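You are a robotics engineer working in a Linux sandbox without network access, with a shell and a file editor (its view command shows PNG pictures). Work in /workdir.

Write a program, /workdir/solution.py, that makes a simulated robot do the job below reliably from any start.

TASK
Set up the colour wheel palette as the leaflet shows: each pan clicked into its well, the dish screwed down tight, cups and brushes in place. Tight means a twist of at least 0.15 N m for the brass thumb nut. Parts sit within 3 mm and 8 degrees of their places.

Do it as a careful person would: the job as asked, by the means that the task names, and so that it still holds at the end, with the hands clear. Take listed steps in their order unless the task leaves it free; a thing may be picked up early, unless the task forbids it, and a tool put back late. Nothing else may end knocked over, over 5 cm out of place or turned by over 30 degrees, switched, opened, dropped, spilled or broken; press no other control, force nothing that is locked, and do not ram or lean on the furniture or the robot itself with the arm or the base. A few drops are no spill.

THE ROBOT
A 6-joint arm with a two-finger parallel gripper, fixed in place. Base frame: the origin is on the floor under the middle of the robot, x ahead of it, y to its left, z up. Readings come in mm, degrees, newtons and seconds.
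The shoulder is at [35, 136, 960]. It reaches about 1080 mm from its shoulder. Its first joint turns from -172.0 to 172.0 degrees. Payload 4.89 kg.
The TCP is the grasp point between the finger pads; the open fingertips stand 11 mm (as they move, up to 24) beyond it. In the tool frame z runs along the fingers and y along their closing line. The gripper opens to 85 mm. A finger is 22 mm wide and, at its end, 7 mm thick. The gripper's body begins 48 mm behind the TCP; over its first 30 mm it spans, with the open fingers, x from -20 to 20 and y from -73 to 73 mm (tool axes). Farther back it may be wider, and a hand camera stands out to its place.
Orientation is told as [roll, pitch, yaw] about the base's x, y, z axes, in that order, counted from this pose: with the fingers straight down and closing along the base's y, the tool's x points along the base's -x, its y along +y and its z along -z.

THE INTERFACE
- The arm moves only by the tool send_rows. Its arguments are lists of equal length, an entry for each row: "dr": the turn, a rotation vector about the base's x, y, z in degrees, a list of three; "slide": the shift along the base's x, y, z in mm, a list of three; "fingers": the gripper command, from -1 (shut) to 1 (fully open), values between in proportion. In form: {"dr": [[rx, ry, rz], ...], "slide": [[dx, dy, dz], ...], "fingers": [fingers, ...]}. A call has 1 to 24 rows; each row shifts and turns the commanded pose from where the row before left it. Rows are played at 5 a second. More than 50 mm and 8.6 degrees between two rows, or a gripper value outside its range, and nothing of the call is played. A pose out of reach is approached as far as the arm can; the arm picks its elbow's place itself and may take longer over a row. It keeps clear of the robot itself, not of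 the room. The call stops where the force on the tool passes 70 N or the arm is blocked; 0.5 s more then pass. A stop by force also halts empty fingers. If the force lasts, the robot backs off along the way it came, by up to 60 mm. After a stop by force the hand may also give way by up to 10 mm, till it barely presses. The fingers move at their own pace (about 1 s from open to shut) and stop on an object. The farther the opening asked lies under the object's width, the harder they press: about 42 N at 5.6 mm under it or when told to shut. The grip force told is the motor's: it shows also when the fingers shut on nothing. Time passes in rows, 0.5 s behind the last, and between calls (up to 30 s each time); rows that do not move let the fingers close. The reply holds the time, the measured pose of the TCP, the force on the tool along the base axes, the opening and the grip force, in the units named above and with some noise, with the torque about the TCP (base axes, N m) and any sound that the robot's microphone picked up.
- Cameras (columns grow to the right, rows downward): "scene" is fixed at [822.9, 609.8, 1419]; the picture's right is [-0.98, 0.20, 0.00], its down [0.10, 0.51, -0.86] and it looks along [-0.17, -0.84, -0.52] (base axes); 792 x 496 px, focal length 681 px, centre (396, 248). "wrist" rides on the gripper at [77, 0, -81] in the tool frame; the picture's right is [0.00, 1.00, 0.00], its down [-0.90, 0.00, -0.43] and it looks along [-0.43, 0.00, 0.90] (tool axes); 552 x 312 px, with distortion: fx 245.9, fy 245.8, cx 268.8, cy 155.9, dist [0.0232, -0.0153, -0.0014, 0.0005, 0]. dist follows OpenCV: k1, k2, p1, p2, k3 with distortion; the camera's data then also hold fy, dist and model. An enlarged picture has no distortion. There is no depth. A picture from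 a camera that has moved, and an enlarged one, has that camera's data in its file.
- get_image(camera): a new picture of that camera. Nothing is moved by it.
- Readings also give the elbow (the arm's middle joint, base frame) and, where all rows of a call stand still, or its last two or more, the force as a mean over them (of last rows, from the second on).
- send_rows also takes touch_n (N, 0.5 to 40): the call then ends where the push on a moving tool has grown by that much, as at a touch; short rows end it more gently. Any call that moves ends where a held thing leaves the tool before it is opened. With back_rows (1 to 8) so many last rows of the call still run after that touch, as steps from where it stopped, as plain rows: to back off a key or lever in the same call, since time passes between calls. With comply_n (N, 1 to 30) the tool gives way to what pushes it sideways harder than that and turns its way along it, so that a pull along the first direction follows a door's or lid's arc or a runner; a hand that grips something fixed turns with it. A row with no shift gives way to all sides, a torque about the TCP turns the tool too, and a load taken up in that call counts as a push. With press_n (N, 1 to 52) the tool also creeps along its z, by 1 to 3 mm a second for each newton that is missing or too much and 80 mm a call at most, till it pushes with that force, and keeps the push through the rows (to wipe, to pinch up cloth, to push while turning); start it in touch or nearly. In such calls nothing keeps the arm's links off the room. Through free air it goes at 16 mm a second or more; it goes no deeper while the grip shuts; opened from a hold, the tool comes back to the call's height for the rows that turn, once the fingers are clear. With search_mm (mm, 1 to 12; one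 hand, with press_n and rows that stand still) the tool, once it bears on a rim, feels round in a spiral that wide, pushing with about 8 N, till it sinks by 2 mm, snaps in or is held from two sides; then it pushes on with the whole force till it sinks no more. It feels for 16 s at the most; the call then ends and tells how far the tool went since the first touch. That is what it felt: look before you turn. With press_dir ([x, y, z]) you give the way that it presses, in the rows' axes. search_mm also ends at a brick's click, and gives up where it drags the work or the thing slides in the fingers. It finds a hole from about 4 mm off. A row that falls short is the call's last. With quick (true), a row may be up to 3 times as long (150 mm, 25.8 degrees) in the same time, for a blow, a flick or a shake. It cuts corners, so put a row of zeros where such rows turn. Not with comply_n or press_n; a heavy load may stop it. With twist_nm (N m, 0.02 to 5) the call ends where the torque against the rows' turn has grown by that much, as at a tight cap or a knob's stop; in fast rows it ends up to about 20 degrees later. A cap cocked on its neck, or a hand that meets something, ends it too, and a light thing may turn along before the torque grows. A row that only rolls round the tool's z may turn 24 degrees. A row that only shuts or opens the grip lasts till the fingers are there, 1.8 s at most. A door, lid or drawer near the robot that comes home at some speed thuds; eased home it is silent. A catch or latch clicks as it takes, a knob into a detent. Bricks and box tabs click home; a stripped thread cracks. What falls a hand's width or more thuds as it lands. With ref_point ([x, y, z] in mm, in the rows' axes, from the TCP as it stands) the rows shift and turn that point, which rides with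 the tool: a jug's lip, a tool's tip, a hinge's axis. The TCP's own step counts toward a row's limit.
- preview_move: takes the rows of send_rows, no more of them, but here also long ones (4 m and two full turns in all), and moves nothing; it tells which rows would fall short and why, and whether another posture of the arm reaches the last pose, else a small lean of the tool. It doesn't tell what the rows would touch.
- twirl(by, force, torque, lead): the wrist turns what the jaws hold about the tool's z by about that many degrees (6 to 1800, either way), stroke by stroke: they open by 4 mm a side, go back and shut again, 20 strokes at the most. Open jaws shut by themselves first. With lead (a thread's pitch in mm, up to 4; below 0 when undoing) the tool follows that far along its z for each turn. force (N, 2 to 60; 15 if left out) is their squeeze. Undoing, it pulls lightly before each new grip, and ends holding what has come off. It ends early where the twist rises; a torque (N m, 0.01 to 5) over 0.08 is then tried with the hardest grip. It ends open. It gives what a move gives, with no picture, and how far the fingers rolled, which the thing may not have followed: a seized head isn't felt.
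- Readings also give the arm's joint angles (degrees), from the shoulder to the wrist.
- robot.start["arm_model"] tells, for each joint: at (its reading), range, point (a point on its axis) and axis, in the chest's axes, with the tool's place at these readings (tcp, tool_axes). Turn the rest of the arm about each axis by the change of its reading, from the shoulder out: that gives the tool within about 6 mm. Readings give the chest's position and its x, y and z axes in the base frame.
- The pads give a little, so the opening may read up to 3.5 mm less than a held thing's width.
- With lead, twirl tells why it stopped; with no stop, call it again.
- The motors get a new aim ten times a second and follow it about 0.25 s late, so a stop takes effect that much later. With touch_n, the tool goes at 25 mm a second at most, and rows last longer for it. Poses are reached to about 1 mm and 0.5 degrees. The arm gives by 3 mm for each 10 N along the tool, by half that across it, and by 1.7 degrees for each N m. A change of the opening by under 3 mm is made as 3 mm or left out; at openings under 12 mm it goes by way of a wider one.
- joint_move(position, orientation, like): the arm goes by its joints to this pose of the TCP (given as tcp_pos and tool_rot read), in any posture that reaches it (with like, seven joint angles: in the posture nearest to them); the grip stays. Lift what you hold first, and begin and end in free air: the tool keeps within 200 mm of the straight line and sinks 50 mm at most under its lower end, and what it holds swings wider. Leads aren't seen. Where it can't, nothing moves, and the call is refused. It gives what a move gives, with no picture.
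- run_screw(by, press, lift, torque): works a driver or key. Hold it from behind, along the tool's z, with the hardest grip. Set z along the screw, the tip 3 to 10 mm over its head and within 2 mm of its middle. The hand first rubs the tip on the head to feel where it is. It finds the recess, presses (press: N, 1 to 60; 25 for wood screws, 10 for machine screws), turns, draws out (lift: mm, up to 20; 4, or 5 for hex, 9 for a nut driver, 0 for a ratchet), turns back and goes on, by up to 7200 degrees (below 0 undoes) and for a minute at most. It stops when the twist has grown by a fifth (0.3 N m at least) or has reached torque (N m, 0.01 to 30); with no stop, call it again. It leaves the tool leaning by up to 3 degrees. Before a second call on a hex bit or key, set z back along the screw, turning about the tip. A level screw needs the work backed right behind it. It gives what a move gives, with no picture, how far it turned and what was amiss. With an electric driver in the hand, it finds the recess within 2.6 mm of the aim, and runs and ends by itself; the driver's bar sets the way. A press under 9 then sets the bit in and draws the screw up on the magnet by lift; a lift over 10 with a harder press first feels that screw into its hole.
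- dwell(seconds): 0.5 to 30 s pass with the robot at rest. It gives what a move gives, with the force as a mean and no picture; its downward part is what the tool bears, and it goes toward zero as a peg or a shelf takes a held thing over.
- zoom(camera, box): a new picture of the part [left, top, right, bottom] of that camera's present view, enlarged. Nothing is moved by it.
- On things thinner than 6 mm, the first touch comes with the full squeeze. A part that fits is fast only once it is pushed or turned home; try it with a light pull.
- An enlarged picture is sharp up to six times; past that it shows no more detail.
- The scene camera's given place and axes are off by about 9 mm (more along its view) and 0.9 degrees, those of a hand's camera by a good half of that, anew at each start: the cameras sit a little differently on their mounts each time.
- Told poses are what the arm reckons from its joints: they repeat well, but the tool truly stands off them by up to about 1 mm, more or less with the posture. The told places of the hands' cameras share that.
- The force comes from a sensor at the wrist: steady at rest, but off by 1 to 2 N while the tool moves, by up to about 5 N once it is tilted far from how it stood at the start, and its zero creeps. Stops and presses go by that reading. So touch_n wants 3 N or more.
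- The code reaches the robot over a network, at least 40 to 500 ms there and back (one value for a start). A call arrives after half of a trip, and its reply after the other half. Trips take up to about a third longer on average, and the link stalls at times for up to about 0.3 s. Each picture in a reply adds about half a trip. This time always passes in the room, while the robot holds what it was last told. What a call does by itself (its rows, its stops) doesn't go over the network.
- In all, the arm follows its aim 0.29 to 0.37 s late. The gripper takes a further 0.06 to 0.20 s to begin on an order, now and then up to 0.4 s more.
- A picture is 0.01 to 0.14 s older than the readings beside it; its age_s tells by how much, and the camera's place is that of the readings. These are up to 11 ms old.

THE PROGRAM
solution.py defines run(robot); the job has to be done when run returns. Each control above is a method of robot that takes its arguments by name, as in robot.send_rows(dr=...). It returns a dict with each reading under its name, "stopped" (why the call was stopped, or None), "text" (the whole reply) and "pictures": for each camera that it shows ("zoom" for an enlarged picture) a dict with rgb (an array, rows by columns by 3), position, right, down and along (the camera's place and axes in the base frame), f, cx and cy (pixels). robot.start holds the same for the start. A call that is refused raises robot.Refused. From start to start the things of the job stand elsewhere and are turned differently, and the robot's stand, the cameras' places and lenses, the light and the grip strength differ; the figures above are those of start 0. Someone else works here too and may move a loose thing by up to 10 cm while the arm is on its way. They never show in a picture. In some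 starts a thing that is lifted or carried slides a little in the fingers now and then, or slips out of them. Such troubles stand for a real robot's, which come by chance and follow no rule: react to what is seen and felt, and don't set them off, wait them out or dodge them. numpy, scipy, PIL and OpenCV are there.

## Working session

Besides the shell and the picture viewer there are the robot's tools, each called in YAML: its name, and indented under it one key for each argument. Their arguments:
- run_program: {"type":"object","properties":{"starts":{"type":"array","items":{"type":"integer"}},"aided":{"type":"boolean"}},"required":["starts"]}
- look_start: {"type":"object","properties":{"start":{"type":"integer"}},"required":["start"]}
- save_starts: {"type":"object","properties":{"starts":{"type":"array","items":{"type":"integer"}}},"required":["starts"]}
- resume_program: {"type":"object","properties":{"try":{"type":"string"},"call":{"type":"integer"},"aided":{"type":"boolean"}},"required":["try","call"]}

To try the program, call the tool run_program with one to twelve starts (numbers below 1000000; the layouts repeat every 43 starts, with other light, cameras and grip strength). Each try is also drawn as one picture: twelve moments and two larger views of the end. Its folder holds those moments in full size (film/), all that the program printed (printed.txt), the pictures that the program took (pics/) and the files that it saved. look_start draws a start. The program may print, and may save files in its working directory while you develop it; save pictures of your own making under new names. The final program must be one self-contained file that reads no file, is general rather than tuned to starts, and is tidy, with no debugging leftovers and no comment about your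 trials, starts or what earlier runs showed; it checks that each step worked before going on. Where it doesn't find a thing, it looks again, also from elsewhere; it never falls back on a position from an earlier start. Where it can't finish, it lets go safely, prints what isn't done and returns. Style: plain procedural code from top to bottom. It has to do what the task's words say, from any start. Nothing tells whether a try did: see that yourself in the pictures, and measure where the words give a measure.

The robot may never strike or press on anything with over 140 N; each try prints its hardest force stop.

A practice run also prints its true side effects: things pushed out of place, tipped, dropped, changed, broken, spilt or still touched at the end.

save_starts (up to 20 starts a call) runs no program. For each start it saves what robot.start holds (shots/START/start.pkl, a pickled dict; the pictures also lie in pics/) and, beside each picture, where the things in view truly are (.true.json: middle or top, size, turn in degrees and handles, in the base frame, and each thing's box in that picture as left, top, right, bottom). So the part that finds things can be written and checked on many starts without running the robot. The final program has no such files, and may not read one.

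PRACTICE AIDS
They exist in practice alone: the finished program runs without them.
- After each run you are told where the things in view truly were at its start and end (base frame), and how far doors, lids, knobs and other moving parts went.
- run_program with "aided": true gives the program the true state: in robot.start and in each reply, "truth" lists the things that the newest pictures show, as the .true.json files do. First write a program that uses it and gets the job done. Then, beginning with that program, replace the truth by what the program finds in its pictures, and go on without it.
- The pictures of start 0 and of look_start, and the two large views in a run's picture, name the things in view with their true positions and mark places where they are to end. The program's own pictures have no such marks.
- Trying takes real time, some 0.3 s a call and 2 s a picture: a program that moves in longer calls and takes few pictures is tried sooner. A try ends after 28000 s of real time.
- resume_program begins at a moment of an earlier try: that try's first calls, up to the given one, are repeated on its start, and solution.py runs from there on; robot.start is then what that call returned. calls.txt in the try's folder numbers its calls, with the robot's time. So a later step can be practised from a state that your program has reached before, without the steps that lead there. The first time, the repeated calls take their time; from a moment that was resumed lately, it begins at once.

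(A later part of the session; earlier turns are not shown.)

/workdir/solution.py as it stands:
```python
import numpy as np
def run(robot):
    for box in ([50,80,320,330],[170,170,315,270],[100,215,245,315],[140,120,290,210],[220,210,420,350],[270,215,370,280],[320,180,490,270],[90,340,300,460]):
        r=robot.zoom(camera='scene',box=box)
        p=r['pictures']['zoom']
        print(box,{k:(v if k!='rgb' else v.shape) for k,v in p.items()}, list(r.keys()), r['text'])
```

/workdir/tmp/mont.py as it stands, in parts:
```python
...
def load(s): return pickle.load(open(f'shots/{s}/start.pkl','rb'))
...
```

run_program:
  starts: [0]
  aided: true

```text
start 0: the program ran to its end; ended at 1 s after 8 calls; force stops 0; side effects: none; picture: runs/004_start0/film.png
truly, at the start (base frame, mm): palette block middle [732.0, -393.0, 774.0], turned -135.0 degrees; mixing dish middle [634.0, -705.0, 759.0], turned 132.0 degrees; water cup middle [541.0, -477.0, 771.0], turned -135.0 degrees; water cup middle [671.0, -598.0, 771.0], turned 154.0 degrees; short red brush middle [470.0, -604.0, 767.0], turned -135.0 degrees; short blue brush middle [522.0, -548.0, 766.0], turned -135.0 degrees; short green brush middle [493.0, -573.0, 764.0], turned -135.0 degrees; round yellow pan middle [841.0, -118.0, 757.0], turned -129.0 degrees; round orange pan middle [921.0, -82.0, 757.0], turned 38.0 degrees; round red pan middle [1007.0, -323.0, 757.0], turned -128.0 degrees; round pink pan middle [1027.0, -154.0, 754.0], turned -146.0 degrees; round purple pan middle [930.0, -404.0, 757.0], turned 8.0 degrees; round blue pan middle [647.0, -123.0, 748.0], turned -35.0 degrees; round teal pan middle [854.0, -245.0, 757.0], turned -135.0 degrees; round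 green pan middle [909.0, -145.0, 757.0], turned 22.0 degrees; round beige pan middle [675.0, -181.0, 748.0], turned -57.0 degrees
truly, at the end (base frame, mm): palette block middle [732.0, -393.0, 774.0], turned -135.0 degrees; mixing dish middle [634.0, -705.0, 759.0], turned 132.0 degrees; water cup middle [541.0, -477.0, 771.0], turned -135.0 degrees; water cup middle [671.0, -598.0, 771.0], turned 154.0 degrees; short red brush middle [470.0, -604.0, 767.0], turned -135.0 degrees; short blue brush middle [522.0, -548.0, 766.0], turned -135.0 degrees; short green brush middle [493.0, -573.0, 764.0], turned -135.0 degrees; round yellow pan middle [841.0, -118.0, 757.0], turned -129.0 degrees; round orange pan middle [921.0, -82.0, 757.0], turned 38.0 degrees; round red pan middle [1007.0, -323.0, 757.0], turned -128.0 degrees; round pink pan middle [1027.0, -154.0, 754.0], turned -146.0 degrees; round purple pan middle [930.0, -404.0, 757.0], turned 8.0 degrees; round blue pan middle [647.0, -123.0, 748.0], turned -35.0 degrees; round teal pan middle [854.0, -245.0, 757.0], turned -135.0 degrees; round green pan middle [909.0, -145.0, 757.0], turned 22.0 degrees; round beige pan middle [675.0, -181.0, 748.0], turned -57.0 degrees
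cy of its own
[100, 215, 245, 315] {'position': array([ 822.9,  609.8, 1419. ]), 'right': array([-0.9803,  0.1975,  0.    ]), 'down': array([ 0.102 ,  0.5062, -0.8563]), 'along': array([-0.1691, -0.8395, -0.5164]), 'f': 3379.6, 'cx': 1504.6, 'cy': 163.7, 'age_s': 0.069, 'rgb': (496, 792, 3)} ['stopped', 'text', '4.96 times; it has an f, cx and cy of its own', 'truth', 'pictures'] 4.96 times; it has an f, cx and cy of its own
[140, 120, 290, 210] {'position': array([ 822.9,  609.8, 1419. ]), 'right': array([-0.9803,  0.1975,  0.    ]), 'down': array([ 0.102 ,  0.5062, -0.8563]), 'along': array([-0.1691, -0.8395, -0.5164]), 'f': 3597.7, 'cx': 1351.7, 'cy': 686.2, 'age_s': 0.085, 'rgb': (496, 792, 3)} ['stopped', 'text', '5.28 times; it has an f, cx and cy of its own', 'truth', 'pictures'] 5.28 times; it has an f, cx and cy of its own
[220, 210, 420, 350] {'position': array([ 822.9,  609.8, 1419. ]), 'right': array([-0.9803,  0.1975,  0.    ]), 'down': array([ 0.102 ,  0.5062, -0.8563]), 'along': array([-0.1691, -0.8395, -0.5164]), 'f': 2414.0, 'cx': 665.3, 'cy': 134.6, 'age_s': 0.102, 'rgb': (496, 792, 3)} ['stopped', 'text', '3.54 times; it has an f, cx and cy of its own', 'truth', 'pictures'] 3.54 times; it has an f, cx and cy of its own
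[270, 215, 370, 280] {'position': array([ 822.9,  609.8, 1419. ]), 'right': array([-0.9803,  0.1975,  0.    ]), 'down': array([ 0.102 ,  0.5062, -0.8563]), 'along': array([-0.1691, -0.8395, -0.5164]), 'f': 5199.4, 'cx': 975.9, 'cy': 251.8, 'age_s': 0.063, 'rgb': (496, 792, 3)} ['stopped', 'text', '7.63 times; it has an f, cx and cy of its own', 'truth', 'pictures'] 7.63 times; it has an f, cx and cy of its own
[320, 180, 490, 270] {'position': array([ 822.9,  609.8, 1419. ]), 'right': array([-0.9803,  0.1975,  0.    ]), 'down': array([ 0.102 ,  0.5062, -0.8563]), 'along': array([-0.1691, -0.8395, -0.5164]), 'f': 3174.4, 'cx': 354.1, 'cy': 355.2, 'age_s': 0.08, 'rgb': (496, 792, 3)} ['stopped', 'text', '4.66 times; it has an f, cx and cy of its own', 'truth', 'pictures'] 4.66 times; it has an f, cx and cy of its own
[90, 340, 300, 460] {'position': array([ 822.9,  609.8, 1419. ]), 'right': array([-0.9803,  0.1975,  0.    ]), 'down': array([ 0.102 ,  0.5062, -0.8563]), 'along': array([-0.1691, -0.8395, -0.5164]), 'f': 2569.8, 'cx': 1154.1, 'cy': -325.3, 'age_s': 0.097, 'rgb': (496, 792, 3)} ['stopped', 'text', '3.77 times; it has an f, cx and cy of its own', 'truth', 'pictures'] 3.77 times; it has an f, cx and cy of its own
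```

```bash
cd /workdir; ls -R runs/004_start0; cat runs/004_start0/calls.txt; cat > tmp/mo.py <<'E'
import sys,numpy as np,cv2
# usage: mo.py out cols scale files...
out,cols,sc=sys.argv[1],int(sys.argv[2]),float(sys.argv[3])
ims=[]
for f in sys.argv[4:]:
    i=cv2.imread(f)
    if sc!=1: i=cv2.resize(i,None,fx=sc,fy=sc,interpolation=cv2.INTER_AREA if sc<1 else cv2.INTER_CUBIC)
    cv2.putText(i,f.split('/')[-1][:-4],(3,14),0,0.45,(0,255,255),1)
    ims.append(i)
h=max(i.shape[0] for i in ims);w=max(i.shape[1] for i in ims)
rows=(len(ims)+cols-1)//cols
M=np.zeros((rows*h,cols*w,3),np.uint8)
for k,i in enumerate(ims): M[k//cols*h:k//cols*h+i.shape[0],k%cols*w:k%cols*w+i.shape[1]]=i
cv2.imwrite(out,M)
E
python3 tmp/mo.py tmp/a.png 2 1 runs/004_start0/pics/*zoom*.png
```

```text
runs/004_start0:
calls.txt
film
film.png
pics
printed.txt
solution.py

runs/004_start0/film:
00_0s.png
01_0s.png
02_0s.png
03_0s.png
04_0s.png
05_0s.png
06_1s.png
07_1s.png
08_1s.png
09_1s.png
10_1s.png
11_1s.png

runs/004_start0/pics:
000_scene.json
000_scene.png
000_wrist.json
000_wrist.png
001_zoom.json
001_zoom.png
002_zoom.json
002_zoom.png
003_zoom.json
003_zoom.png
004_zoom.json
004_zoom.png
005_zoom.json
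005_zoom.png
006_zoom.json
006_zoom.png
007_zoom.json
007_zoom.png
008_zoom.json
008_zoom.png
1 0.1 s zoom
2 0.2 s zoom
3 0.4 s zoom
4 0.5 s zoom
5 0.7 s zoom
6 0.8 s zoom
7 1.0 s zoom
8 1.1 s zoom
```

View /workdir/tmp/a.png

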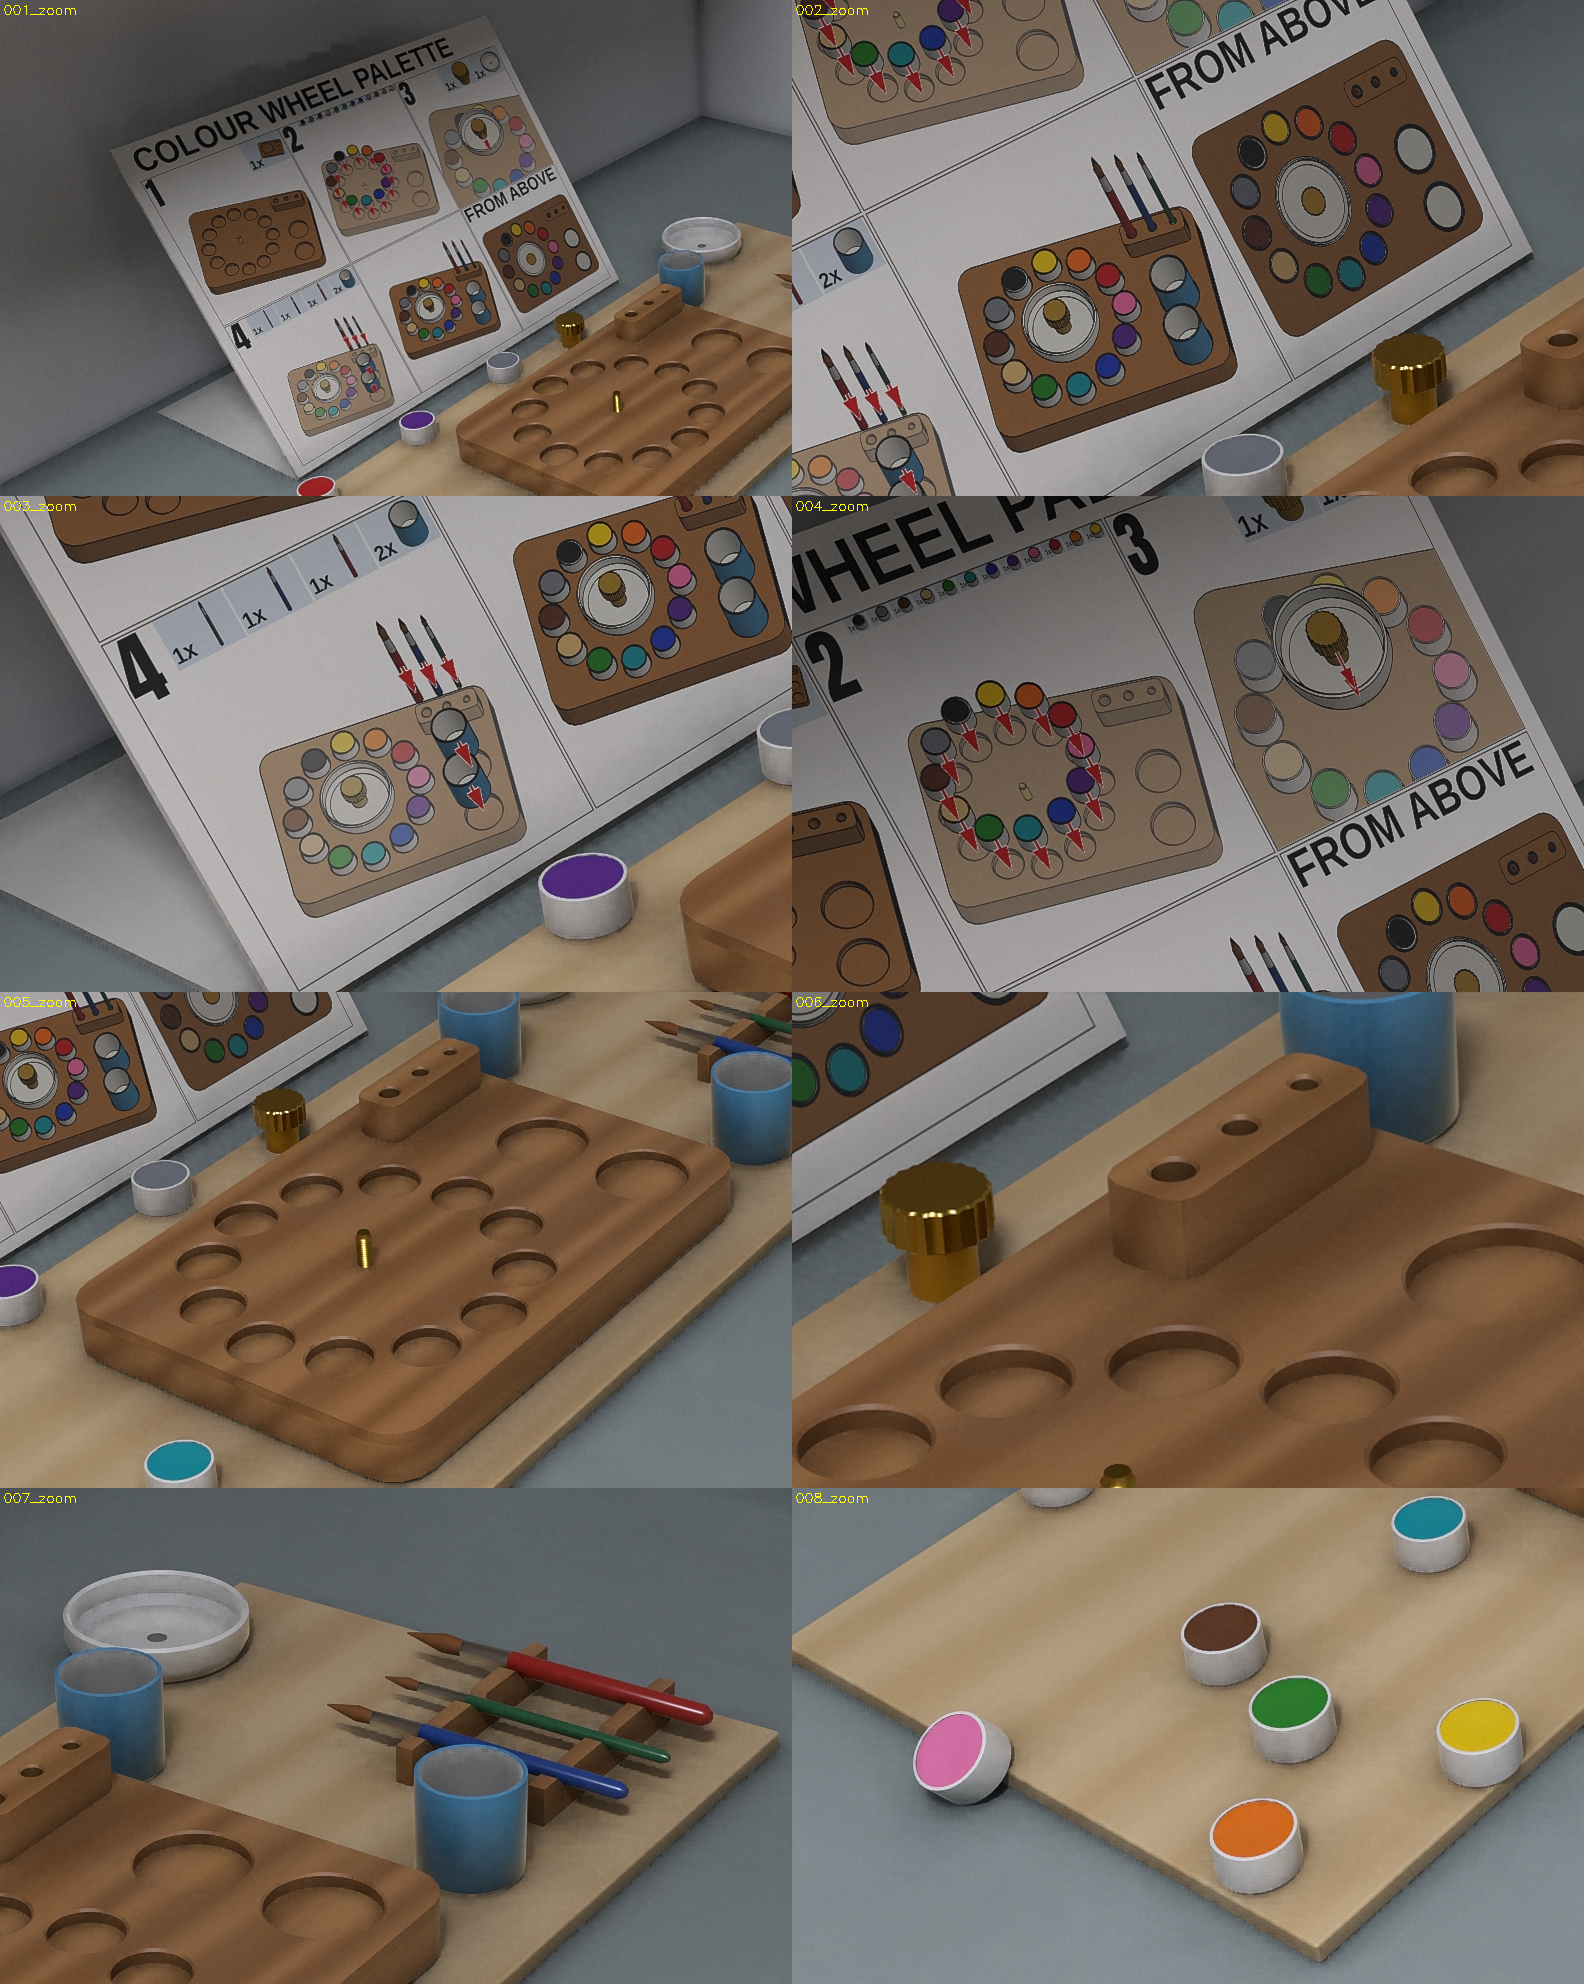

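```bash
cd /workdir; mkdir -p dev; cat > dev/base0.py <<'E'
import numpy as np, time, pickle
from scipy.spatial.transform import Rotation as Rot
R0=np.diag([-1.,1.,-1.])
class S: pass
def rot_of(r): return Rot.from_euler('xyz',r['tool_rot'],degrees=True).as_matrix()@R0
def Rz(a): return Rot.from_euler('z',a,degrees=True).as_matrix()
def tool(heading,tilt=0.): return Rz(heading)@Rot.from_euler('y',-tilt,degrees=True).as_matrix()@R0
def init(robot):
    S.robot=robot; S.r=robot.start; S.p=np.array(S.r['tcp_pos']); S.R=rot_of(S.r); S.f=1.
def go(p=None,R=None,f=None,step=45.,turn=8.,still=0,show=True,**kw):
    p=S.p if p is None else np.array(p,float); R=S.R if R is None else R
    if f is not None: S.f=f
    rv=Rot.from_matrix(R@S.R.T).as_rotvec(degrees=True); d=p-S.p
    n=max(1,int(np.ceil(max(np.linalg.norm(d)/step,np.linalg.norm(rv)/turn))))
    rows=[(rv/n,d/n)]*n+[(np.zeros(3),np.zeros(3))]*still
    while rows:
        c,rows=rows[:24],rows[24:]
        t=time.time()
        S.r=S.robot.send_rows(dr=[a.tolist() for a,b in c],slide=[b.tolist() for a,b in c],fingers=[S.f]*len(c),**kw)
        r=S.r
        if show: print('go',p.round(1),'n',len(c),'->',r['tcp_pos'],r['tool_rot'],'F',r['ft_force'],'w',r['width'],'t',r['t'],'j',r['joint angles'],r['stopped'],list(r.get('pictures',{})),'real %.1f'%(time.time()-t))
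        if r['stopped']: 
            S.p=np.array(r['tcp_pos']);S.R=rot_of(r); return r
    S.p,S.R=p,R
    return S.r
def pal():
    t=[x for x in S.robot.start['truth'] if x['name']=='palette block'][0] if 'truth' in S.robot.start else None
    S.yaw=t['yaw']; S.c=np.array([*t['centre'][:2],0.])
def W(x,y,z): return S.c+Rz(S.yaw)@np.array([x,y,z])
E
cat dev/base0.py - > solution.py <<'E'
def run(robot):
    init(robot); print(type(robot.start['truth']), str(robot.start['truth'])[:300]); pal()
    h=S.yaw+90
    go(W(0,-200,1000),tool(h))
    print(S.r['text'])
    go(W(0,-70,980),tool(h,-25))
    t=time.time(); r=robot.get_image(camera='wrist'); print(time.time()-t, r['text'])
    t=time.time(); r=robot.zoom(camera='wrist',box=[138,0,414,156]); print(time.time()-t, r['text'], r['pictures']['zoom']['rgb'].shape)
    go(W(0,-60,900),tool(h,-25))
    r=robot.get_image(camera='wrist')
    r=robot.zoom(camera='wrist',box=[0,0,552,312])
    r=robot.get_image(camera='scene')
    go(W(0,-60,900),tool(h,0))
    r=robot.get_image(camera='wrist')
    go(W(280,-30,900),tool(h,0))
    r=robot.get_image(camera='wrist')
    r=robot.get_image(camera='scene')
    go(W(280,-30,980),tool(h,0))
    go(W(-200,-150,980),tool(h,0))
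    r=robot.get_image(camera='wrist')
    r=robot.get_image(camera='scene')
E
```

```text
(no output)
```

run_program:
  starts: [7]
  aided: true

```text
start 7: the program ran to its end; ended at 13 s after 17 calls; force stops 0; side effects: none; picture: runs/005_start7/film.png
truly, at the start (base frame, mm): palette block middle [595.0, 240.0, 774.0], turned -90.0 degrees; mixing dish middle [762.0, -127.0, 758.0], turned -67.0 degrees; water cup middle [520.0, 45.0, 771.0], turned -90.0 degrees; water cup middle [647.0, 51.0, 771.0], turned 135.0 degrees; short red brush middle [560.0, -94.0, 767.0], turned -90.0 degrees; short blue brush middle [557.0, -18.0, 766.0], turned -90.0 degrees; short green brush middle [554.0, -56.0, 764.0], turned -90.0 degrees; round yellow pan middle [364.0, 254.0, 748.0], turned 145.0 degrees; round orange pan middle [443.0, 276.0, 748.0], turned -89.0 degrees; round red pan middle [660.0, 567.0, 757.0], turned 24.0 degrees; round pink pan middle [653.0, 480.0, 757.0], turned 40.0 degrees; round purple pan middle [747.0, 422.0, 757.0], turned 129.0 degrees; round blue pan middle [582.0, 508.0, 757.0], turned -74.0 degrees; round teal pan middle [737.0, 234.0, 757.0], turned -22.0 degrees; round green pan middle [414.0, 390.0, 748.0], turned 125.0 degrees; round beige pan middle [455.0, 564.0, 754.0], turned -62.0 degrees
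truly, at the end (base frame, mm): palette block middle [595.0, 240.0, 774.0], turned -90.0 degrees; mixing dish middle [762.0, -127.0, 758.0], turned -67.0 degrees; water cup middle [520.0, 45.0, 771.0], turned -90.0 degrees; water cup middle [647.0, 51.0, 771.0], turned 135.0 degrees; short red brush middle [560.0, -94.0, 767.0], turned -90.0 degrees; short blue brush middle [557.0, -18.0, 766.0], turned -90.0 degrees; short green brush middle [554.0, -56.0, 764.0], turned -90.0 degrees; round yellow pan middle [364.0, 254.0, 748.0], turned 145.0 degrees; round orange pan middle [443.0, 276.0, 748.0], turned -89.0 degrees; round red pan middle [660.0, 567.0, 757.0], turned 24.0 degrees; round pink pan middle [653.0, 480.0, 757.0], turned 40.0 degrees; round purple pan middle [747.0, 422.0, 757.0], turned 129.0 degrees; round blue pan middle [582.0, 508.0, 757.0], turned -74.0 degrees; round teal pan middle [737.0, 234.0, 757.0], turned -22.0 degrees; round green pan middle [414.0, 390.0, 748.0], turned 125.0 degrees; round beige pan middle [455.0, 564.0, 754.0], turned -62.0 degrees
<class 'list'> [{'name': 'palette block', 'centre': [595.0, 240.0, 774.0], 'size': [284.0, 204.0, 50.0], 'yaw': -90.0, 'tilt': 0, 'foot_top_z': [749.0, 799.0]}, {'name': 'mixing dish', 'centre': [762.0, -127.0, 758.0], 'size': [86.0, 86.0, 20.0], 'yaw': -67.0, 'tilt': 12, 'foot_top_z': [736.0, 779.0]}, {'name': 'w
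go [ 395.  240. 1000.] n 6 -> [394.5, 239.8, 1000.1] [-0.2, -0.1, 0.0] F [0.3, 0.4, -0.7] w 85.0 t 1.9 j [16.8, -10.6, 0.0, 120.9, 110.3, 90.3, 16.7] None [] real 0.5
t: 1.9
tcp_pos: [394.5, 239.8, 1000.1]
tool_rot: [-0.2, -0.1, 0.0]
ft_force: [0.3, 0.4, -0.7]
wrist_torque: [-0.03, 0.02, -0.02]
width: 85.0
grasp_force: 0.0
joint angles: [16.8, -10.6, 0.0, 120.9, 110.3, 90.3, 16.7]
elbow: [-16.9, -16.1, 1377.9]
joints allow a turn about the tool's z of: [150.0, -190.0]
chest position: [-0.0, 0.1, 959.9]
chest axes: [[1.0, 0.0001, 0.0], [-0.0001, 1.0, 0.0], [0.0, 0.0, 1.0]]
go [525. 240. 980.] n 4 -> [524.8, 240.2, 980.3] [-0.2, 25.0, 0.0] F [-0.3, 0.3, -0.4] w 85.0 t 3.4 j [10.5, 18.9, 0.0, 89.1, 83.3, 85.8, 9.5] None [] real 0.4
0.3614349365234375 taken
0.2519257068634033 2.01 times; it has an f, cx and cy of its own (315, 552, 3)
go [535. 240. 900.] n 2 -> [534.9, 239.8, 900.7] [-0.2, 25.1, 0.0] F [-0.5, 0.2, -0.4] w 85.0 t 4.8 j [10.3, 24.3, 0.0, 94.0, 93.5, 85.9, 9.3] None [] real 0.3
go [535. 240. 900.] n 4 -> [533.9, 239.7, 900.1] [-0.2, 0.2, 0.1] F [0.2, 0.5, 0.0] w 85.0 t 6.7 j [12.3, 13.4, 0.0, 112.7, 125.9, 90.2, 12.2] None [] real 0.4
go [565. -40. 900.] n 7 -> [565.1, -40.7, 900.1] [-0.1, 0.1, 0.1] F [0.4, 0.5, -0.2] w 85.0 t 8.9 j [-19.9, 10.3, 0.0, 116.7, 126.8, 90.1, -20.0] None [] real 0.5
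go [565. -40. 980.] n 2 -> [565.1, -40.1, 980.2] [-0.3, 0.0, 0.1] F [0.1, 0.4, -1.0] w 85.0 t 10.2 j [-19.7, 4.3, 0.0, 110.1, 114.4, 90.3, -19.9] None [] real 0.3
go [445. 440. 980.] n 11 -> [444.3, 439.6, 980.6] [-0.1, 0.0, 0.0] F [-0.2, 0.2, -0.3] w 85.0 t 13.2 j [35.6, 14.5, 0.0, 97.9, 112.3, 90.1, 35.6] None [] real 0.7
```

```bash
cd /workdir; python3 tmp/mo.py tmp/a.png 2 1.3 $(ls runs/005_start7/pics/*.png | grep -v scene | tail -n +2);  python3 tmp/mo.py tmp/b.png 2 1 $(ls runs/005_start7/pics/*scene.png)
```

```text
(no output)
```

View /workdir/tmp/a.png

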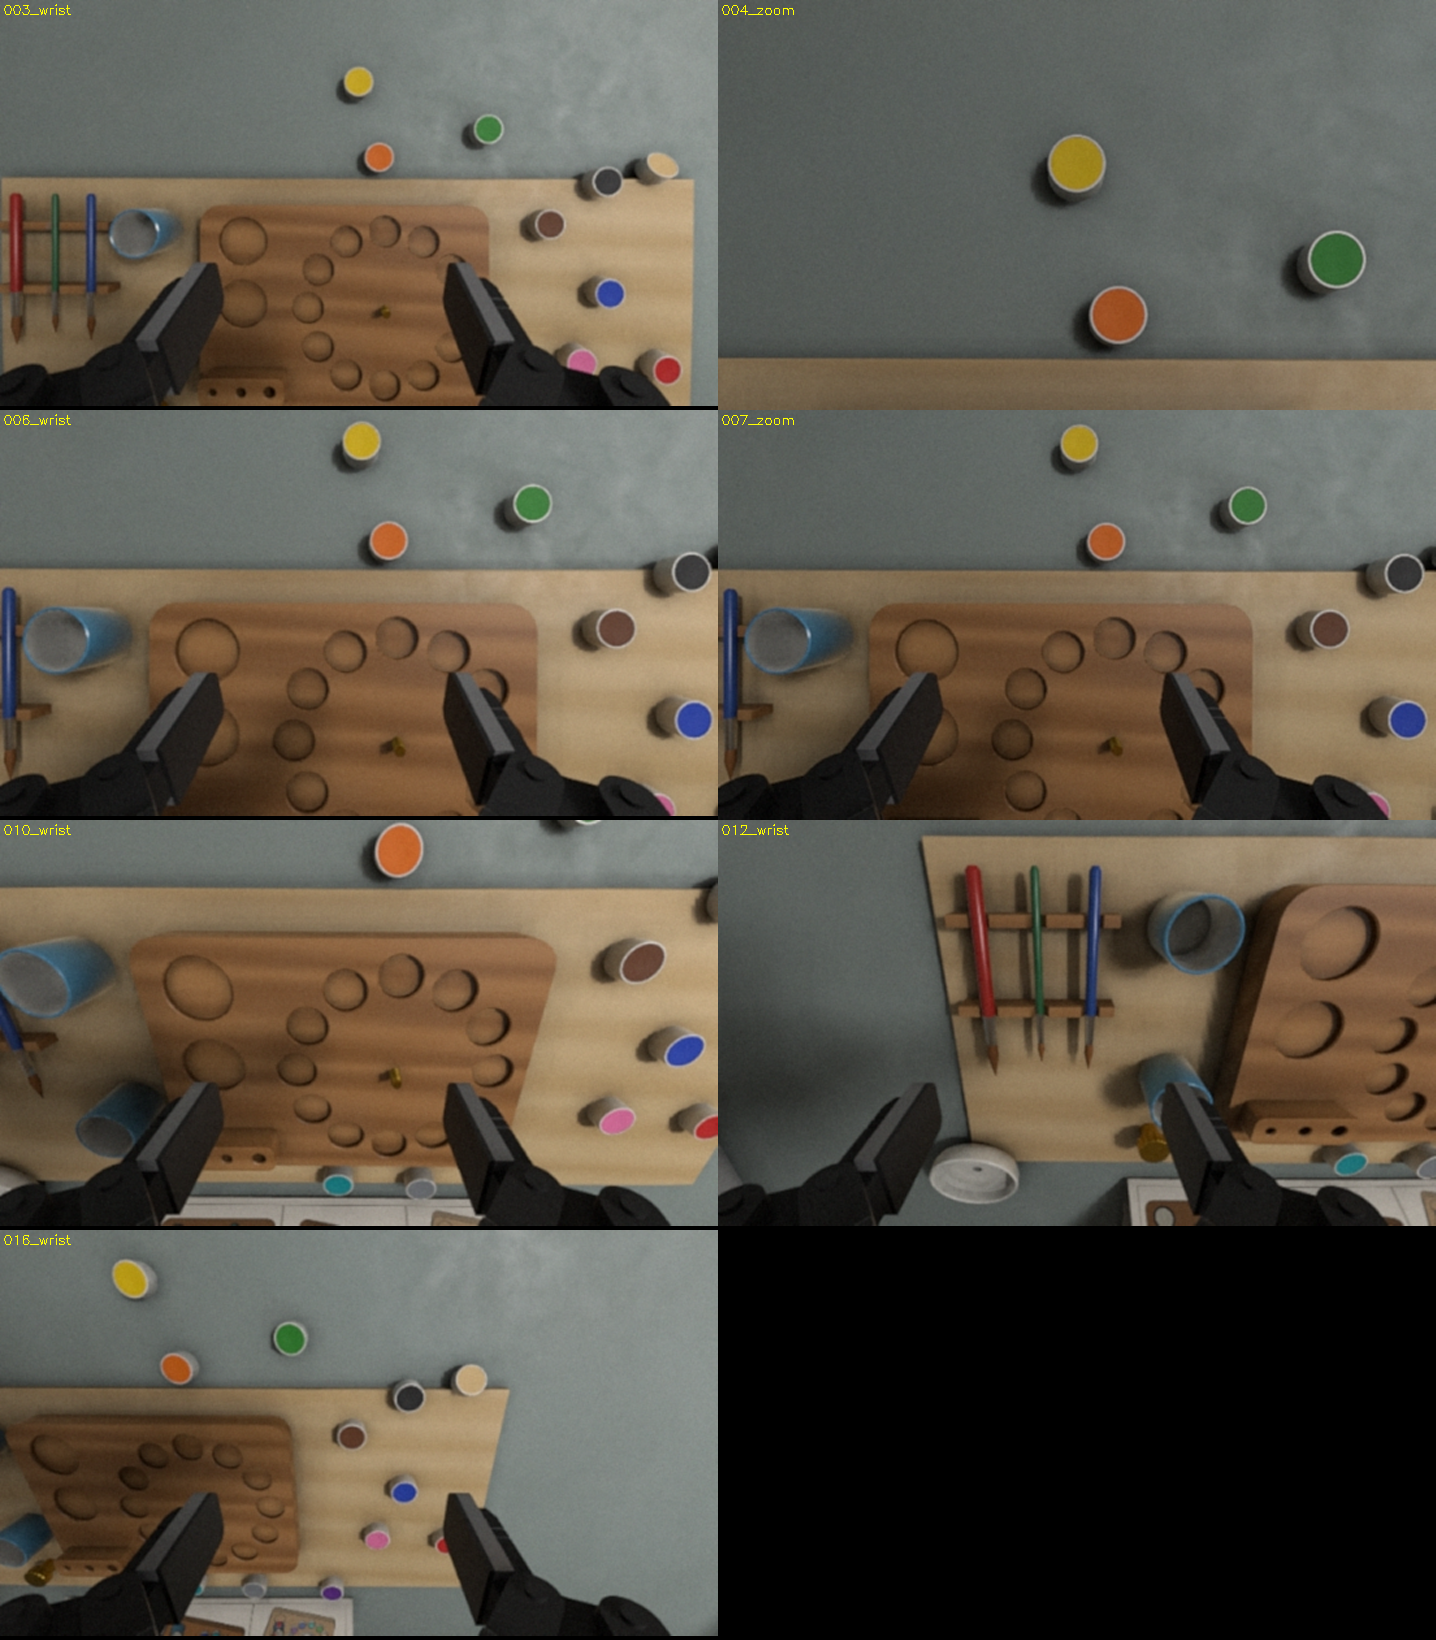

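View /workdir/tmp/b.png

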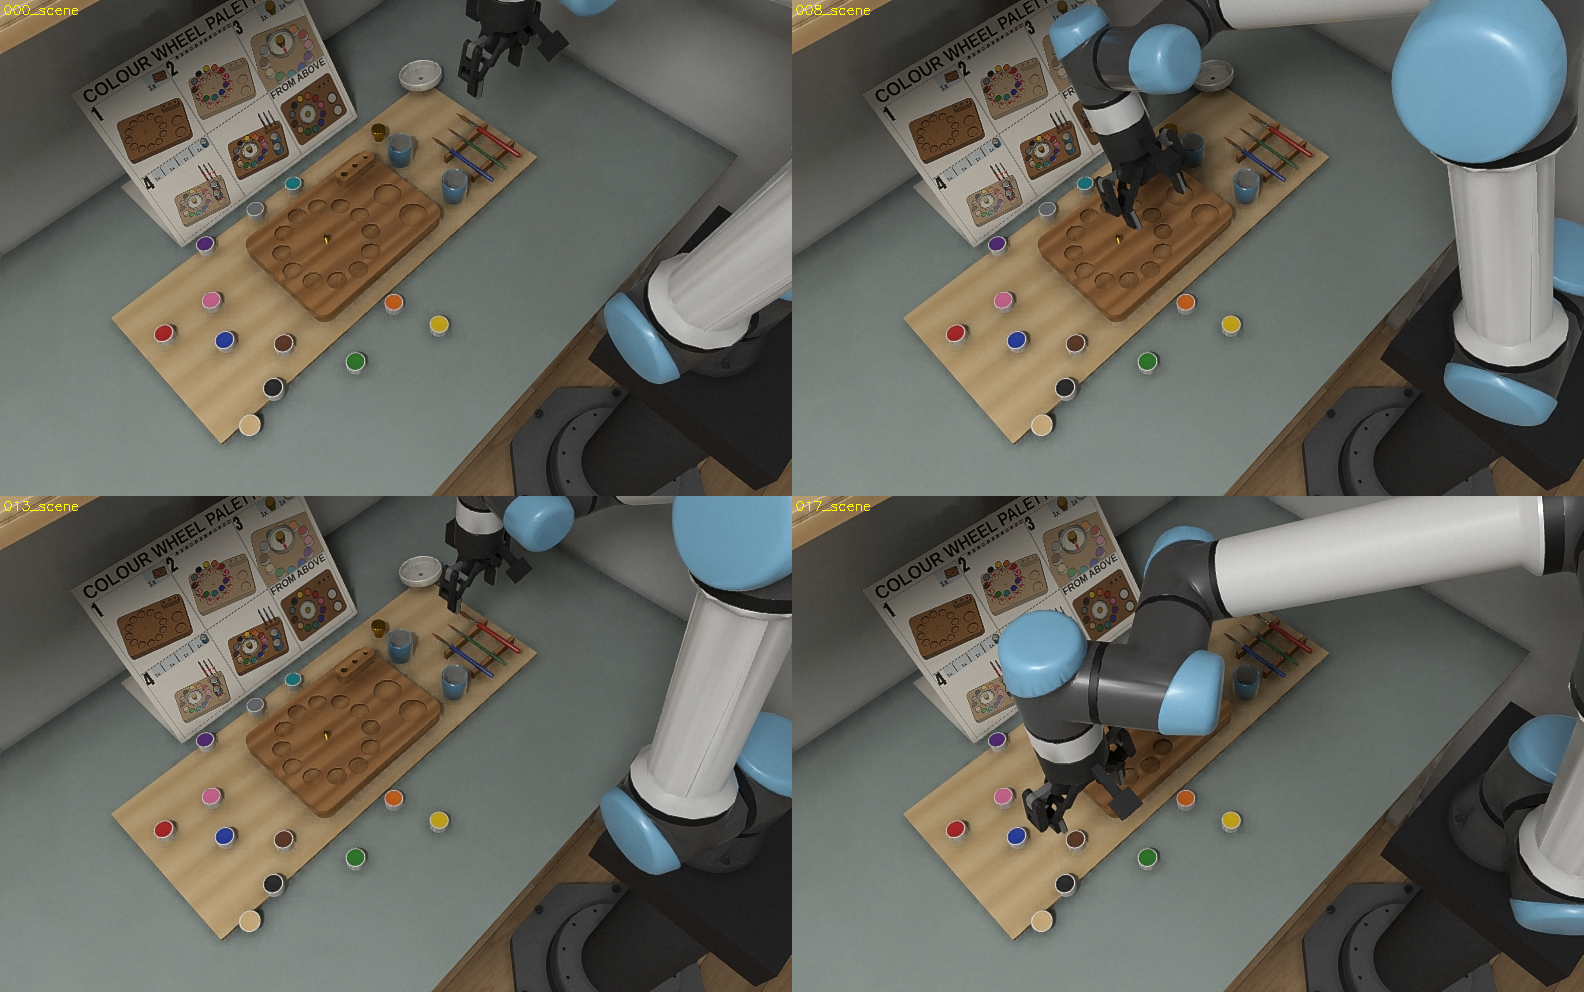

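```bash
cd /workdir; cat >> dev/base0.py <<'E'
def proj(c,P):
    d=np.asarray(P,float)-c['position']; z=d@c['along']
    return np.stack([c['cx']+c['f']*(d@c['right'])/z,c['cy']+c['f']*(d@c['down'])/z],-1)
def wrist_now():
    R=rot_of(S.r); p=np.array(S.r['tcp_pos']); w=S.robot.start['pictures']['wrist']
    return dict(position=p+R@[77,0,-81],right=R@[0,1,0],down=R@[-.902,0,-.431],along=R@[-.431,0,.902],f=w['f'],cx=w['cx'],cy=w['cy'])
LOG=[]
def zoom_at(P,k,cam='wrist',tag=''):
    c=wrist_now() if cam=='wrist' else S.robot.start['pictures']['scene']
    w,h=(552,312) if cam=='wrist' else (792,496)
    u,v=proj(c,P); a,b=w/k/2,h/k/2
    u=np.clip(u,a,w-a);v=np.clip(v,b,h-b)
    r=S.robot.zoom(camera=cam,box=[int(u-a),int(v-b),int(u+a),int(v+b)])
    p=r['pictures']['zoom']; LOG.append(dict(tag=tag,pic=p,r={k:v for k,v in S.r.items() if k!='pictures'},truth=r.get('truth')))
    return p
def look(P,heading,tilt,dist):
    R=tool(heading,tilt); al=R@[-.431,0,.902]
    go(np.array(P)-al*dist-R@[77,0,-81],R,still=1)
def save(): pickle.dump(LOG,open('log.pkl','wb'))
E
cat dev/base0.py - > solution.py <<'E'
def run(robot):
    init(robot); pal()
    h=S.yaw+90
    go(W(0,-200,1000),tool(h))
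    pan=np.array([443,276,757.])
    for hd,ti,di in ((0,-25,180),(0,0,180),(0,20,200),(60,0,180),(120,-10,180),(-60,0,180),(-120,-10,180)):
        look(pan,h+hd,ti,di); zoom_at(pan,3,tag='pan'); zoom_at(pan,1,tag='wide')
        zoom_at(S.p+[0,0,50],3.5,'scene',tag='hand')
    go(W(0,-100,900),tool(h-60))
    for P,k in ((W(-40,0,770),1.3),(W(100,80,799),3),(W(100,-25,770),2),(W(190,135,770),4),(W(367,167,765),2.5),(W(190,-75,790),3),(W(296,-42,765),1.5),(W(296,20,765),3),(W(296,-100,765),3),(W(-40,0,780),5)):
        for hd,ti in ((0,-25),(0,10)):
            look(P,h+hd,ti,200); zoom_at(P,k,tag='thing')
    go(W(0,0,900),tool(h),f=-1)
    for P in (W(-60,30,830),W(-40,-76,830),W(100,-62,830),W(75,80,850)+[8,0,0],W(-200,30,830),W(-200,-260,830)):
        go(P+[0,0,40]);go(P)
        r=go(P-[0,0,75],touch_n=4,step=5)
        r=robot.dwell(seconds=0.5); print('TOUCH',r['tcp_pos'],r['ft_force'],r['width'])
        go(P+[0,0,40])
    save()
E
```

```text
(no output)
```

run_program:
  starts: [7]
  aided: true

```text
start 7: the program ran to its end; ended at 115 s after 101 calls; force stops 0; side effects: none; picture: runs/006_start7/film.png
truly, at the start (base frame, mm): palette block middle [595.0, 240.0, 774.0], turned -90.0 degrees; mixing dish middle [762.0, -127.0, 758.0], turned -67.0 degrees; water cup middle [520.0, 45.0, 771.0], turned -90.0 degrees; water cup middle [647.0, 51.0, 771.0], turned 135.0 degrees; short red brush middle [560.0, -94.0, 767.0], turned -90.0 degrees; short blue brush middle [557.0, -18.0, 766.0], turned -90.0 degrees; short green brush middle [554.0, -56.0, 764.0], turned -90.0 degrees; round yellow pan middle [364.0, 254.0, 748.0], turned 145.0 degrees; round orange pan middle [443.0, 276.0, 748.0], turned -89.0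 degrees; round red pan middle [660.0, 567.0, 757.0], turned 24.0 degrees; round pink pan middle [653.0, 480.0, 757.0], turned 40.0 degrees; round purple pan middle [747.0, 422.0, 757.0], turned 129.0 degrees; round blue pan middle [582.0, 508.0, 757.0], turned -74.0 degrees; round teal pan middle [737.0, 234.0, 757.0], turned -22.0 degrees; round green pan middle [414.0, 390.0, 748.0], turned 125.0 degrees; round beige pan middle [455.0, 564.0, 754.0], turned -62.0 degrees
truly, at the end (base frame, mm): palette block middle [595.0, 240.0, 774.0], turned -90.0 degrees; mixing dish middle [762.0, -127.0, 758.0], turned -67.0 degrees; water cup middle [647.0, 51.0, 771.0], turned 135.0 degrees; short red brush middle [560.0, -94.0, 767.0], turned -90.0 degrees; short blue brush middle [557.0, -18.0, 766.0], turned -90.0 degrees; short green brush middle [554.0, -56.0, 764.0], turned -90.0 degrees; round yellow pan middle [364.0, 254.0, 748.0], turned 145.0 degrees; round orange pan middle [443.0, 276.0, 748.0], turned -89.0 degrees; round red pan middle [660.0, 567.0, 757.0], turned 24.0 degrees; round pink pan middle [653.0, 480.0, 757.0], turned 40.0 degrees; round purple pan middle [747.0, 422.0, 757.0], turned 129.0 degrees; round blue pan middle [582.0, 508.0, 757.0], turned -74.0 degrees; round teal pan middle [737.0, 234.0, 757.0], turned -22.0 degrees; round green pan middle [414.0, 390.0, 748.0], turned 125.0 degrees; round beige pan middle [455.0, 564.0, 754.0], turned -62.0 degrees; round brown pan middle [512.0, 448.0, 757.0], turned 70.0 degrees
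83. 165. 890.] n 4 -> [682.2, 164.9, 889.8] [-0.2, 0.2, 0.0] F [-0.1, 0.3, -0.7] w 0.0 t 90.7 j [2.9, 27.5, 0.0, 93.9, 121.3, 90.2, 2.9] None [] real 0.5
go [683. 165. 850.] n 1 -> [682.2, 164.9, 849.4] [-0.2, 0.1, 0.0] F [0.2, 0.5, -0.3] w 0.0 t 91.6 j [2.9, 30.5, 0.0, 96.2, 126.6, 90.2, 2.9] None [] real 0.3
go [683. 165. 775.] n 15 -> [682.5, 164.8, 822.9] [-0.1, 0.0, 0.0] F [0.9, 0.2, 0.6] w 0.0 t 93.7 j [2.9, 32.8, 0.0, 97.3, 130.0, 90.1, 2.9] stopped in row 8: the force on the tool changed by as much as was asked; the commanded pose now lies on the row's line, as far along as the tool got [] real 1.0
TOUCH [682.4, 164.8, 822.9] [0.6, 0.2, 0.6] 0.0
go [683. 165. 890.] n 2 -> [682.9, 165.3, 890.1] [-0.1, 0.0, 0.0] F [-0.1, 0.7, -0.2] w 0.0 t 95.9 j [2.9, 27.5, 0.0, 94.0, 121.5, 90.1, 2.9] None [] real 0.5
go [625. 440. 870.] n 7 -> [624.9, 441.0, 869.5] [-0.2, 0.1, 0.0] F [0.1, -0.2, -0.3] w 0.0 t 98.2 j [27.2, 37.6, 0.0, 80.6, 118.0, 90.2, 27.2] None [] real 0.7
go [625. 440. 830.] n 1 -> [624.6, 440.4, 829.7] [-0.2, 0.1, 0.0] F [-0.1, 0.8, -0.3] w 0.0 t 99.3 j [27.2, 40.2, 0.0, 82.6, 122.7, 90.1, 27.2] None [] real 0.4
go [625. 440. 755.] n 15 -> [624.5, 440.4, 773.1] [-0.1, 0.0, 0.0] F [0.5, 1.0, 0.5] w 0.0 t 102.6 j [27.2, 44.7, 0.0, 84.3, 128.9, 90.1, 27.2] stopped in row 14: the force on the tool changed by as much as was asked; the commanded pose now lies on the row's line, as far along as the tool got [] real 1.7
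TOUCH [624.5, 440.4, 773.1] [0.5, 0.8, 0.3] 0.0
go [625. 440. 870.] n 3 -> [625.5, 440.0, 869.7] [-0.1, 0.0, 0.0] F [0.1, -0.1, -0.9] w 0.0 t 105.0 j [27.1, 37.5, 0.0, 80.7, 118.2, 90.1, 27.1] None [] real 0.6
go [335. 440. 870.] n 7 -> [335.4, 440.1, 869.9] [-0.1, 0.0, 0.0] F [0.6, 0.1, -0.7] w 0.0 t 107.3 j [43.0, 14.7, 0.0, 116.7, 131.3, 90.1, 43.0] None [] real 0.9
go [335. 440. 830.] n 1 -> [335.5, 440.0, 830.2] [-0.2, 0.1, 0.0] F [0.1, 0.7, 0.3] w 0.0 t 108.4 j [43.0, 18.9, 0.0, 118.7, 137.4, 90.1, 43.0] None [] real 0.3
go [335. 440. 755.] n 15 -> [335.7, 440.3, 763.8] [-0.2, 0.0, 0.0] F [0.7, -0.3, 1.2] w 0.0 t 112.1 j [43.0, 27.2, 0.0, 120.7, 147.7, 90.1, 43.0] stopped in row 15: the force on the tool changed by as much as was asked; the commanded pose now lies on the row's line, as far along as the tool got [] real 1.1
TOUCH [335.7, 440.3, 763.8] [0.4, -0.2, 0.1] 0.0
go [335. 440. 870.] n 3 -> [335.1, 439.8, 870.0] [-0.1, 0.0, 0.0] F [0.3, 0.4, 0.1] w 0.0 t 114.5 j [43.0, 14.6, 0.0, 116.7, 131.3, 90.1, 43.0] None [] real 0.4
```

```bash
cd /workdir; R=runs/006_start7; grep TOUCH $R/printed.txt; ls $R; cat > tmp/ml.py <<'E'
import sys,pickle,numpy as np,cv2
# usage: ml.py out cols scale log tag [from to]
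out,cols,sc=sys.argv[1],int(sys.argv[2]),float(sys.argv[3])
L=pickle.load(open(sys.argv[4],'rb'))
ims=[]
sel=[(k,l) for k,l in enumerate(L) if l['tag'].startswith(sys.argv[5])]
if len(sys.argv)>6: sel=sel[int(sys.argv[6]):int(sys.argv[7])]
for k,l in sel:
    i=l['pic']['rgb'][:,:,::-1].copy()
    if sc!=1: i=cv2.resize(i,None,fx=sc,fy=sc,interpolation=cv2.INTER_AREA if sc<1 else cv2.INTER_CUBIC)
    cv2.putText(i,f"{k} {l['tag']}",(3,14),0,0.45,(0,255,255),1)
    ims.append(i)
h=max(i.shape[0] for i in ims);w=max(i.shape[1] for i in ims)
rows=(len(ims)+cols-1)//cols
M=np.zeros((rows*h,cols*w,3),np.uint8)
for k,i in enumerate(ims): M[k//cols*h:k//cols*h+i.shape[0],k%cols*w:k%cols*w+i.shape[1]]=i
cv2.imwrite(out,M)
E
python3 tmp/ml.py tmp/a.png 3 1 $R/log.pkl thing; python3 tmp/ml.py tmp/b.png 3 0.65 $R/log.pkl hand;  python3 tmp/ml.py tmp/c.png 3 0.8 $R/log.pkl pan
```

```text
TOUCH [626.4, 298.8, 800.9] [0.3, 0.1, 0.4] 0.0
TOUCH [518.9, 279.9, 794.9] [-0.1, 0.4, 0.2] 0.0
TOUCH [533.8, 139.8, 795.0] [0.6, 0.4, 0.3] 0.0
TOUCH [682.4, 164.8, 822.9] [0.6, 0.2, 0.6] 0.0
TOUCH [624.5, 440.4, 773.1] [0.5, 0.8, 0.3] 0.0
TOUCH [335.7, 440.3, 763.8] [0.4, -0.2, 0.1] 0.0
calls.txt
film
film.png
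log.pkl
pics
printed.txt
solution.py
```

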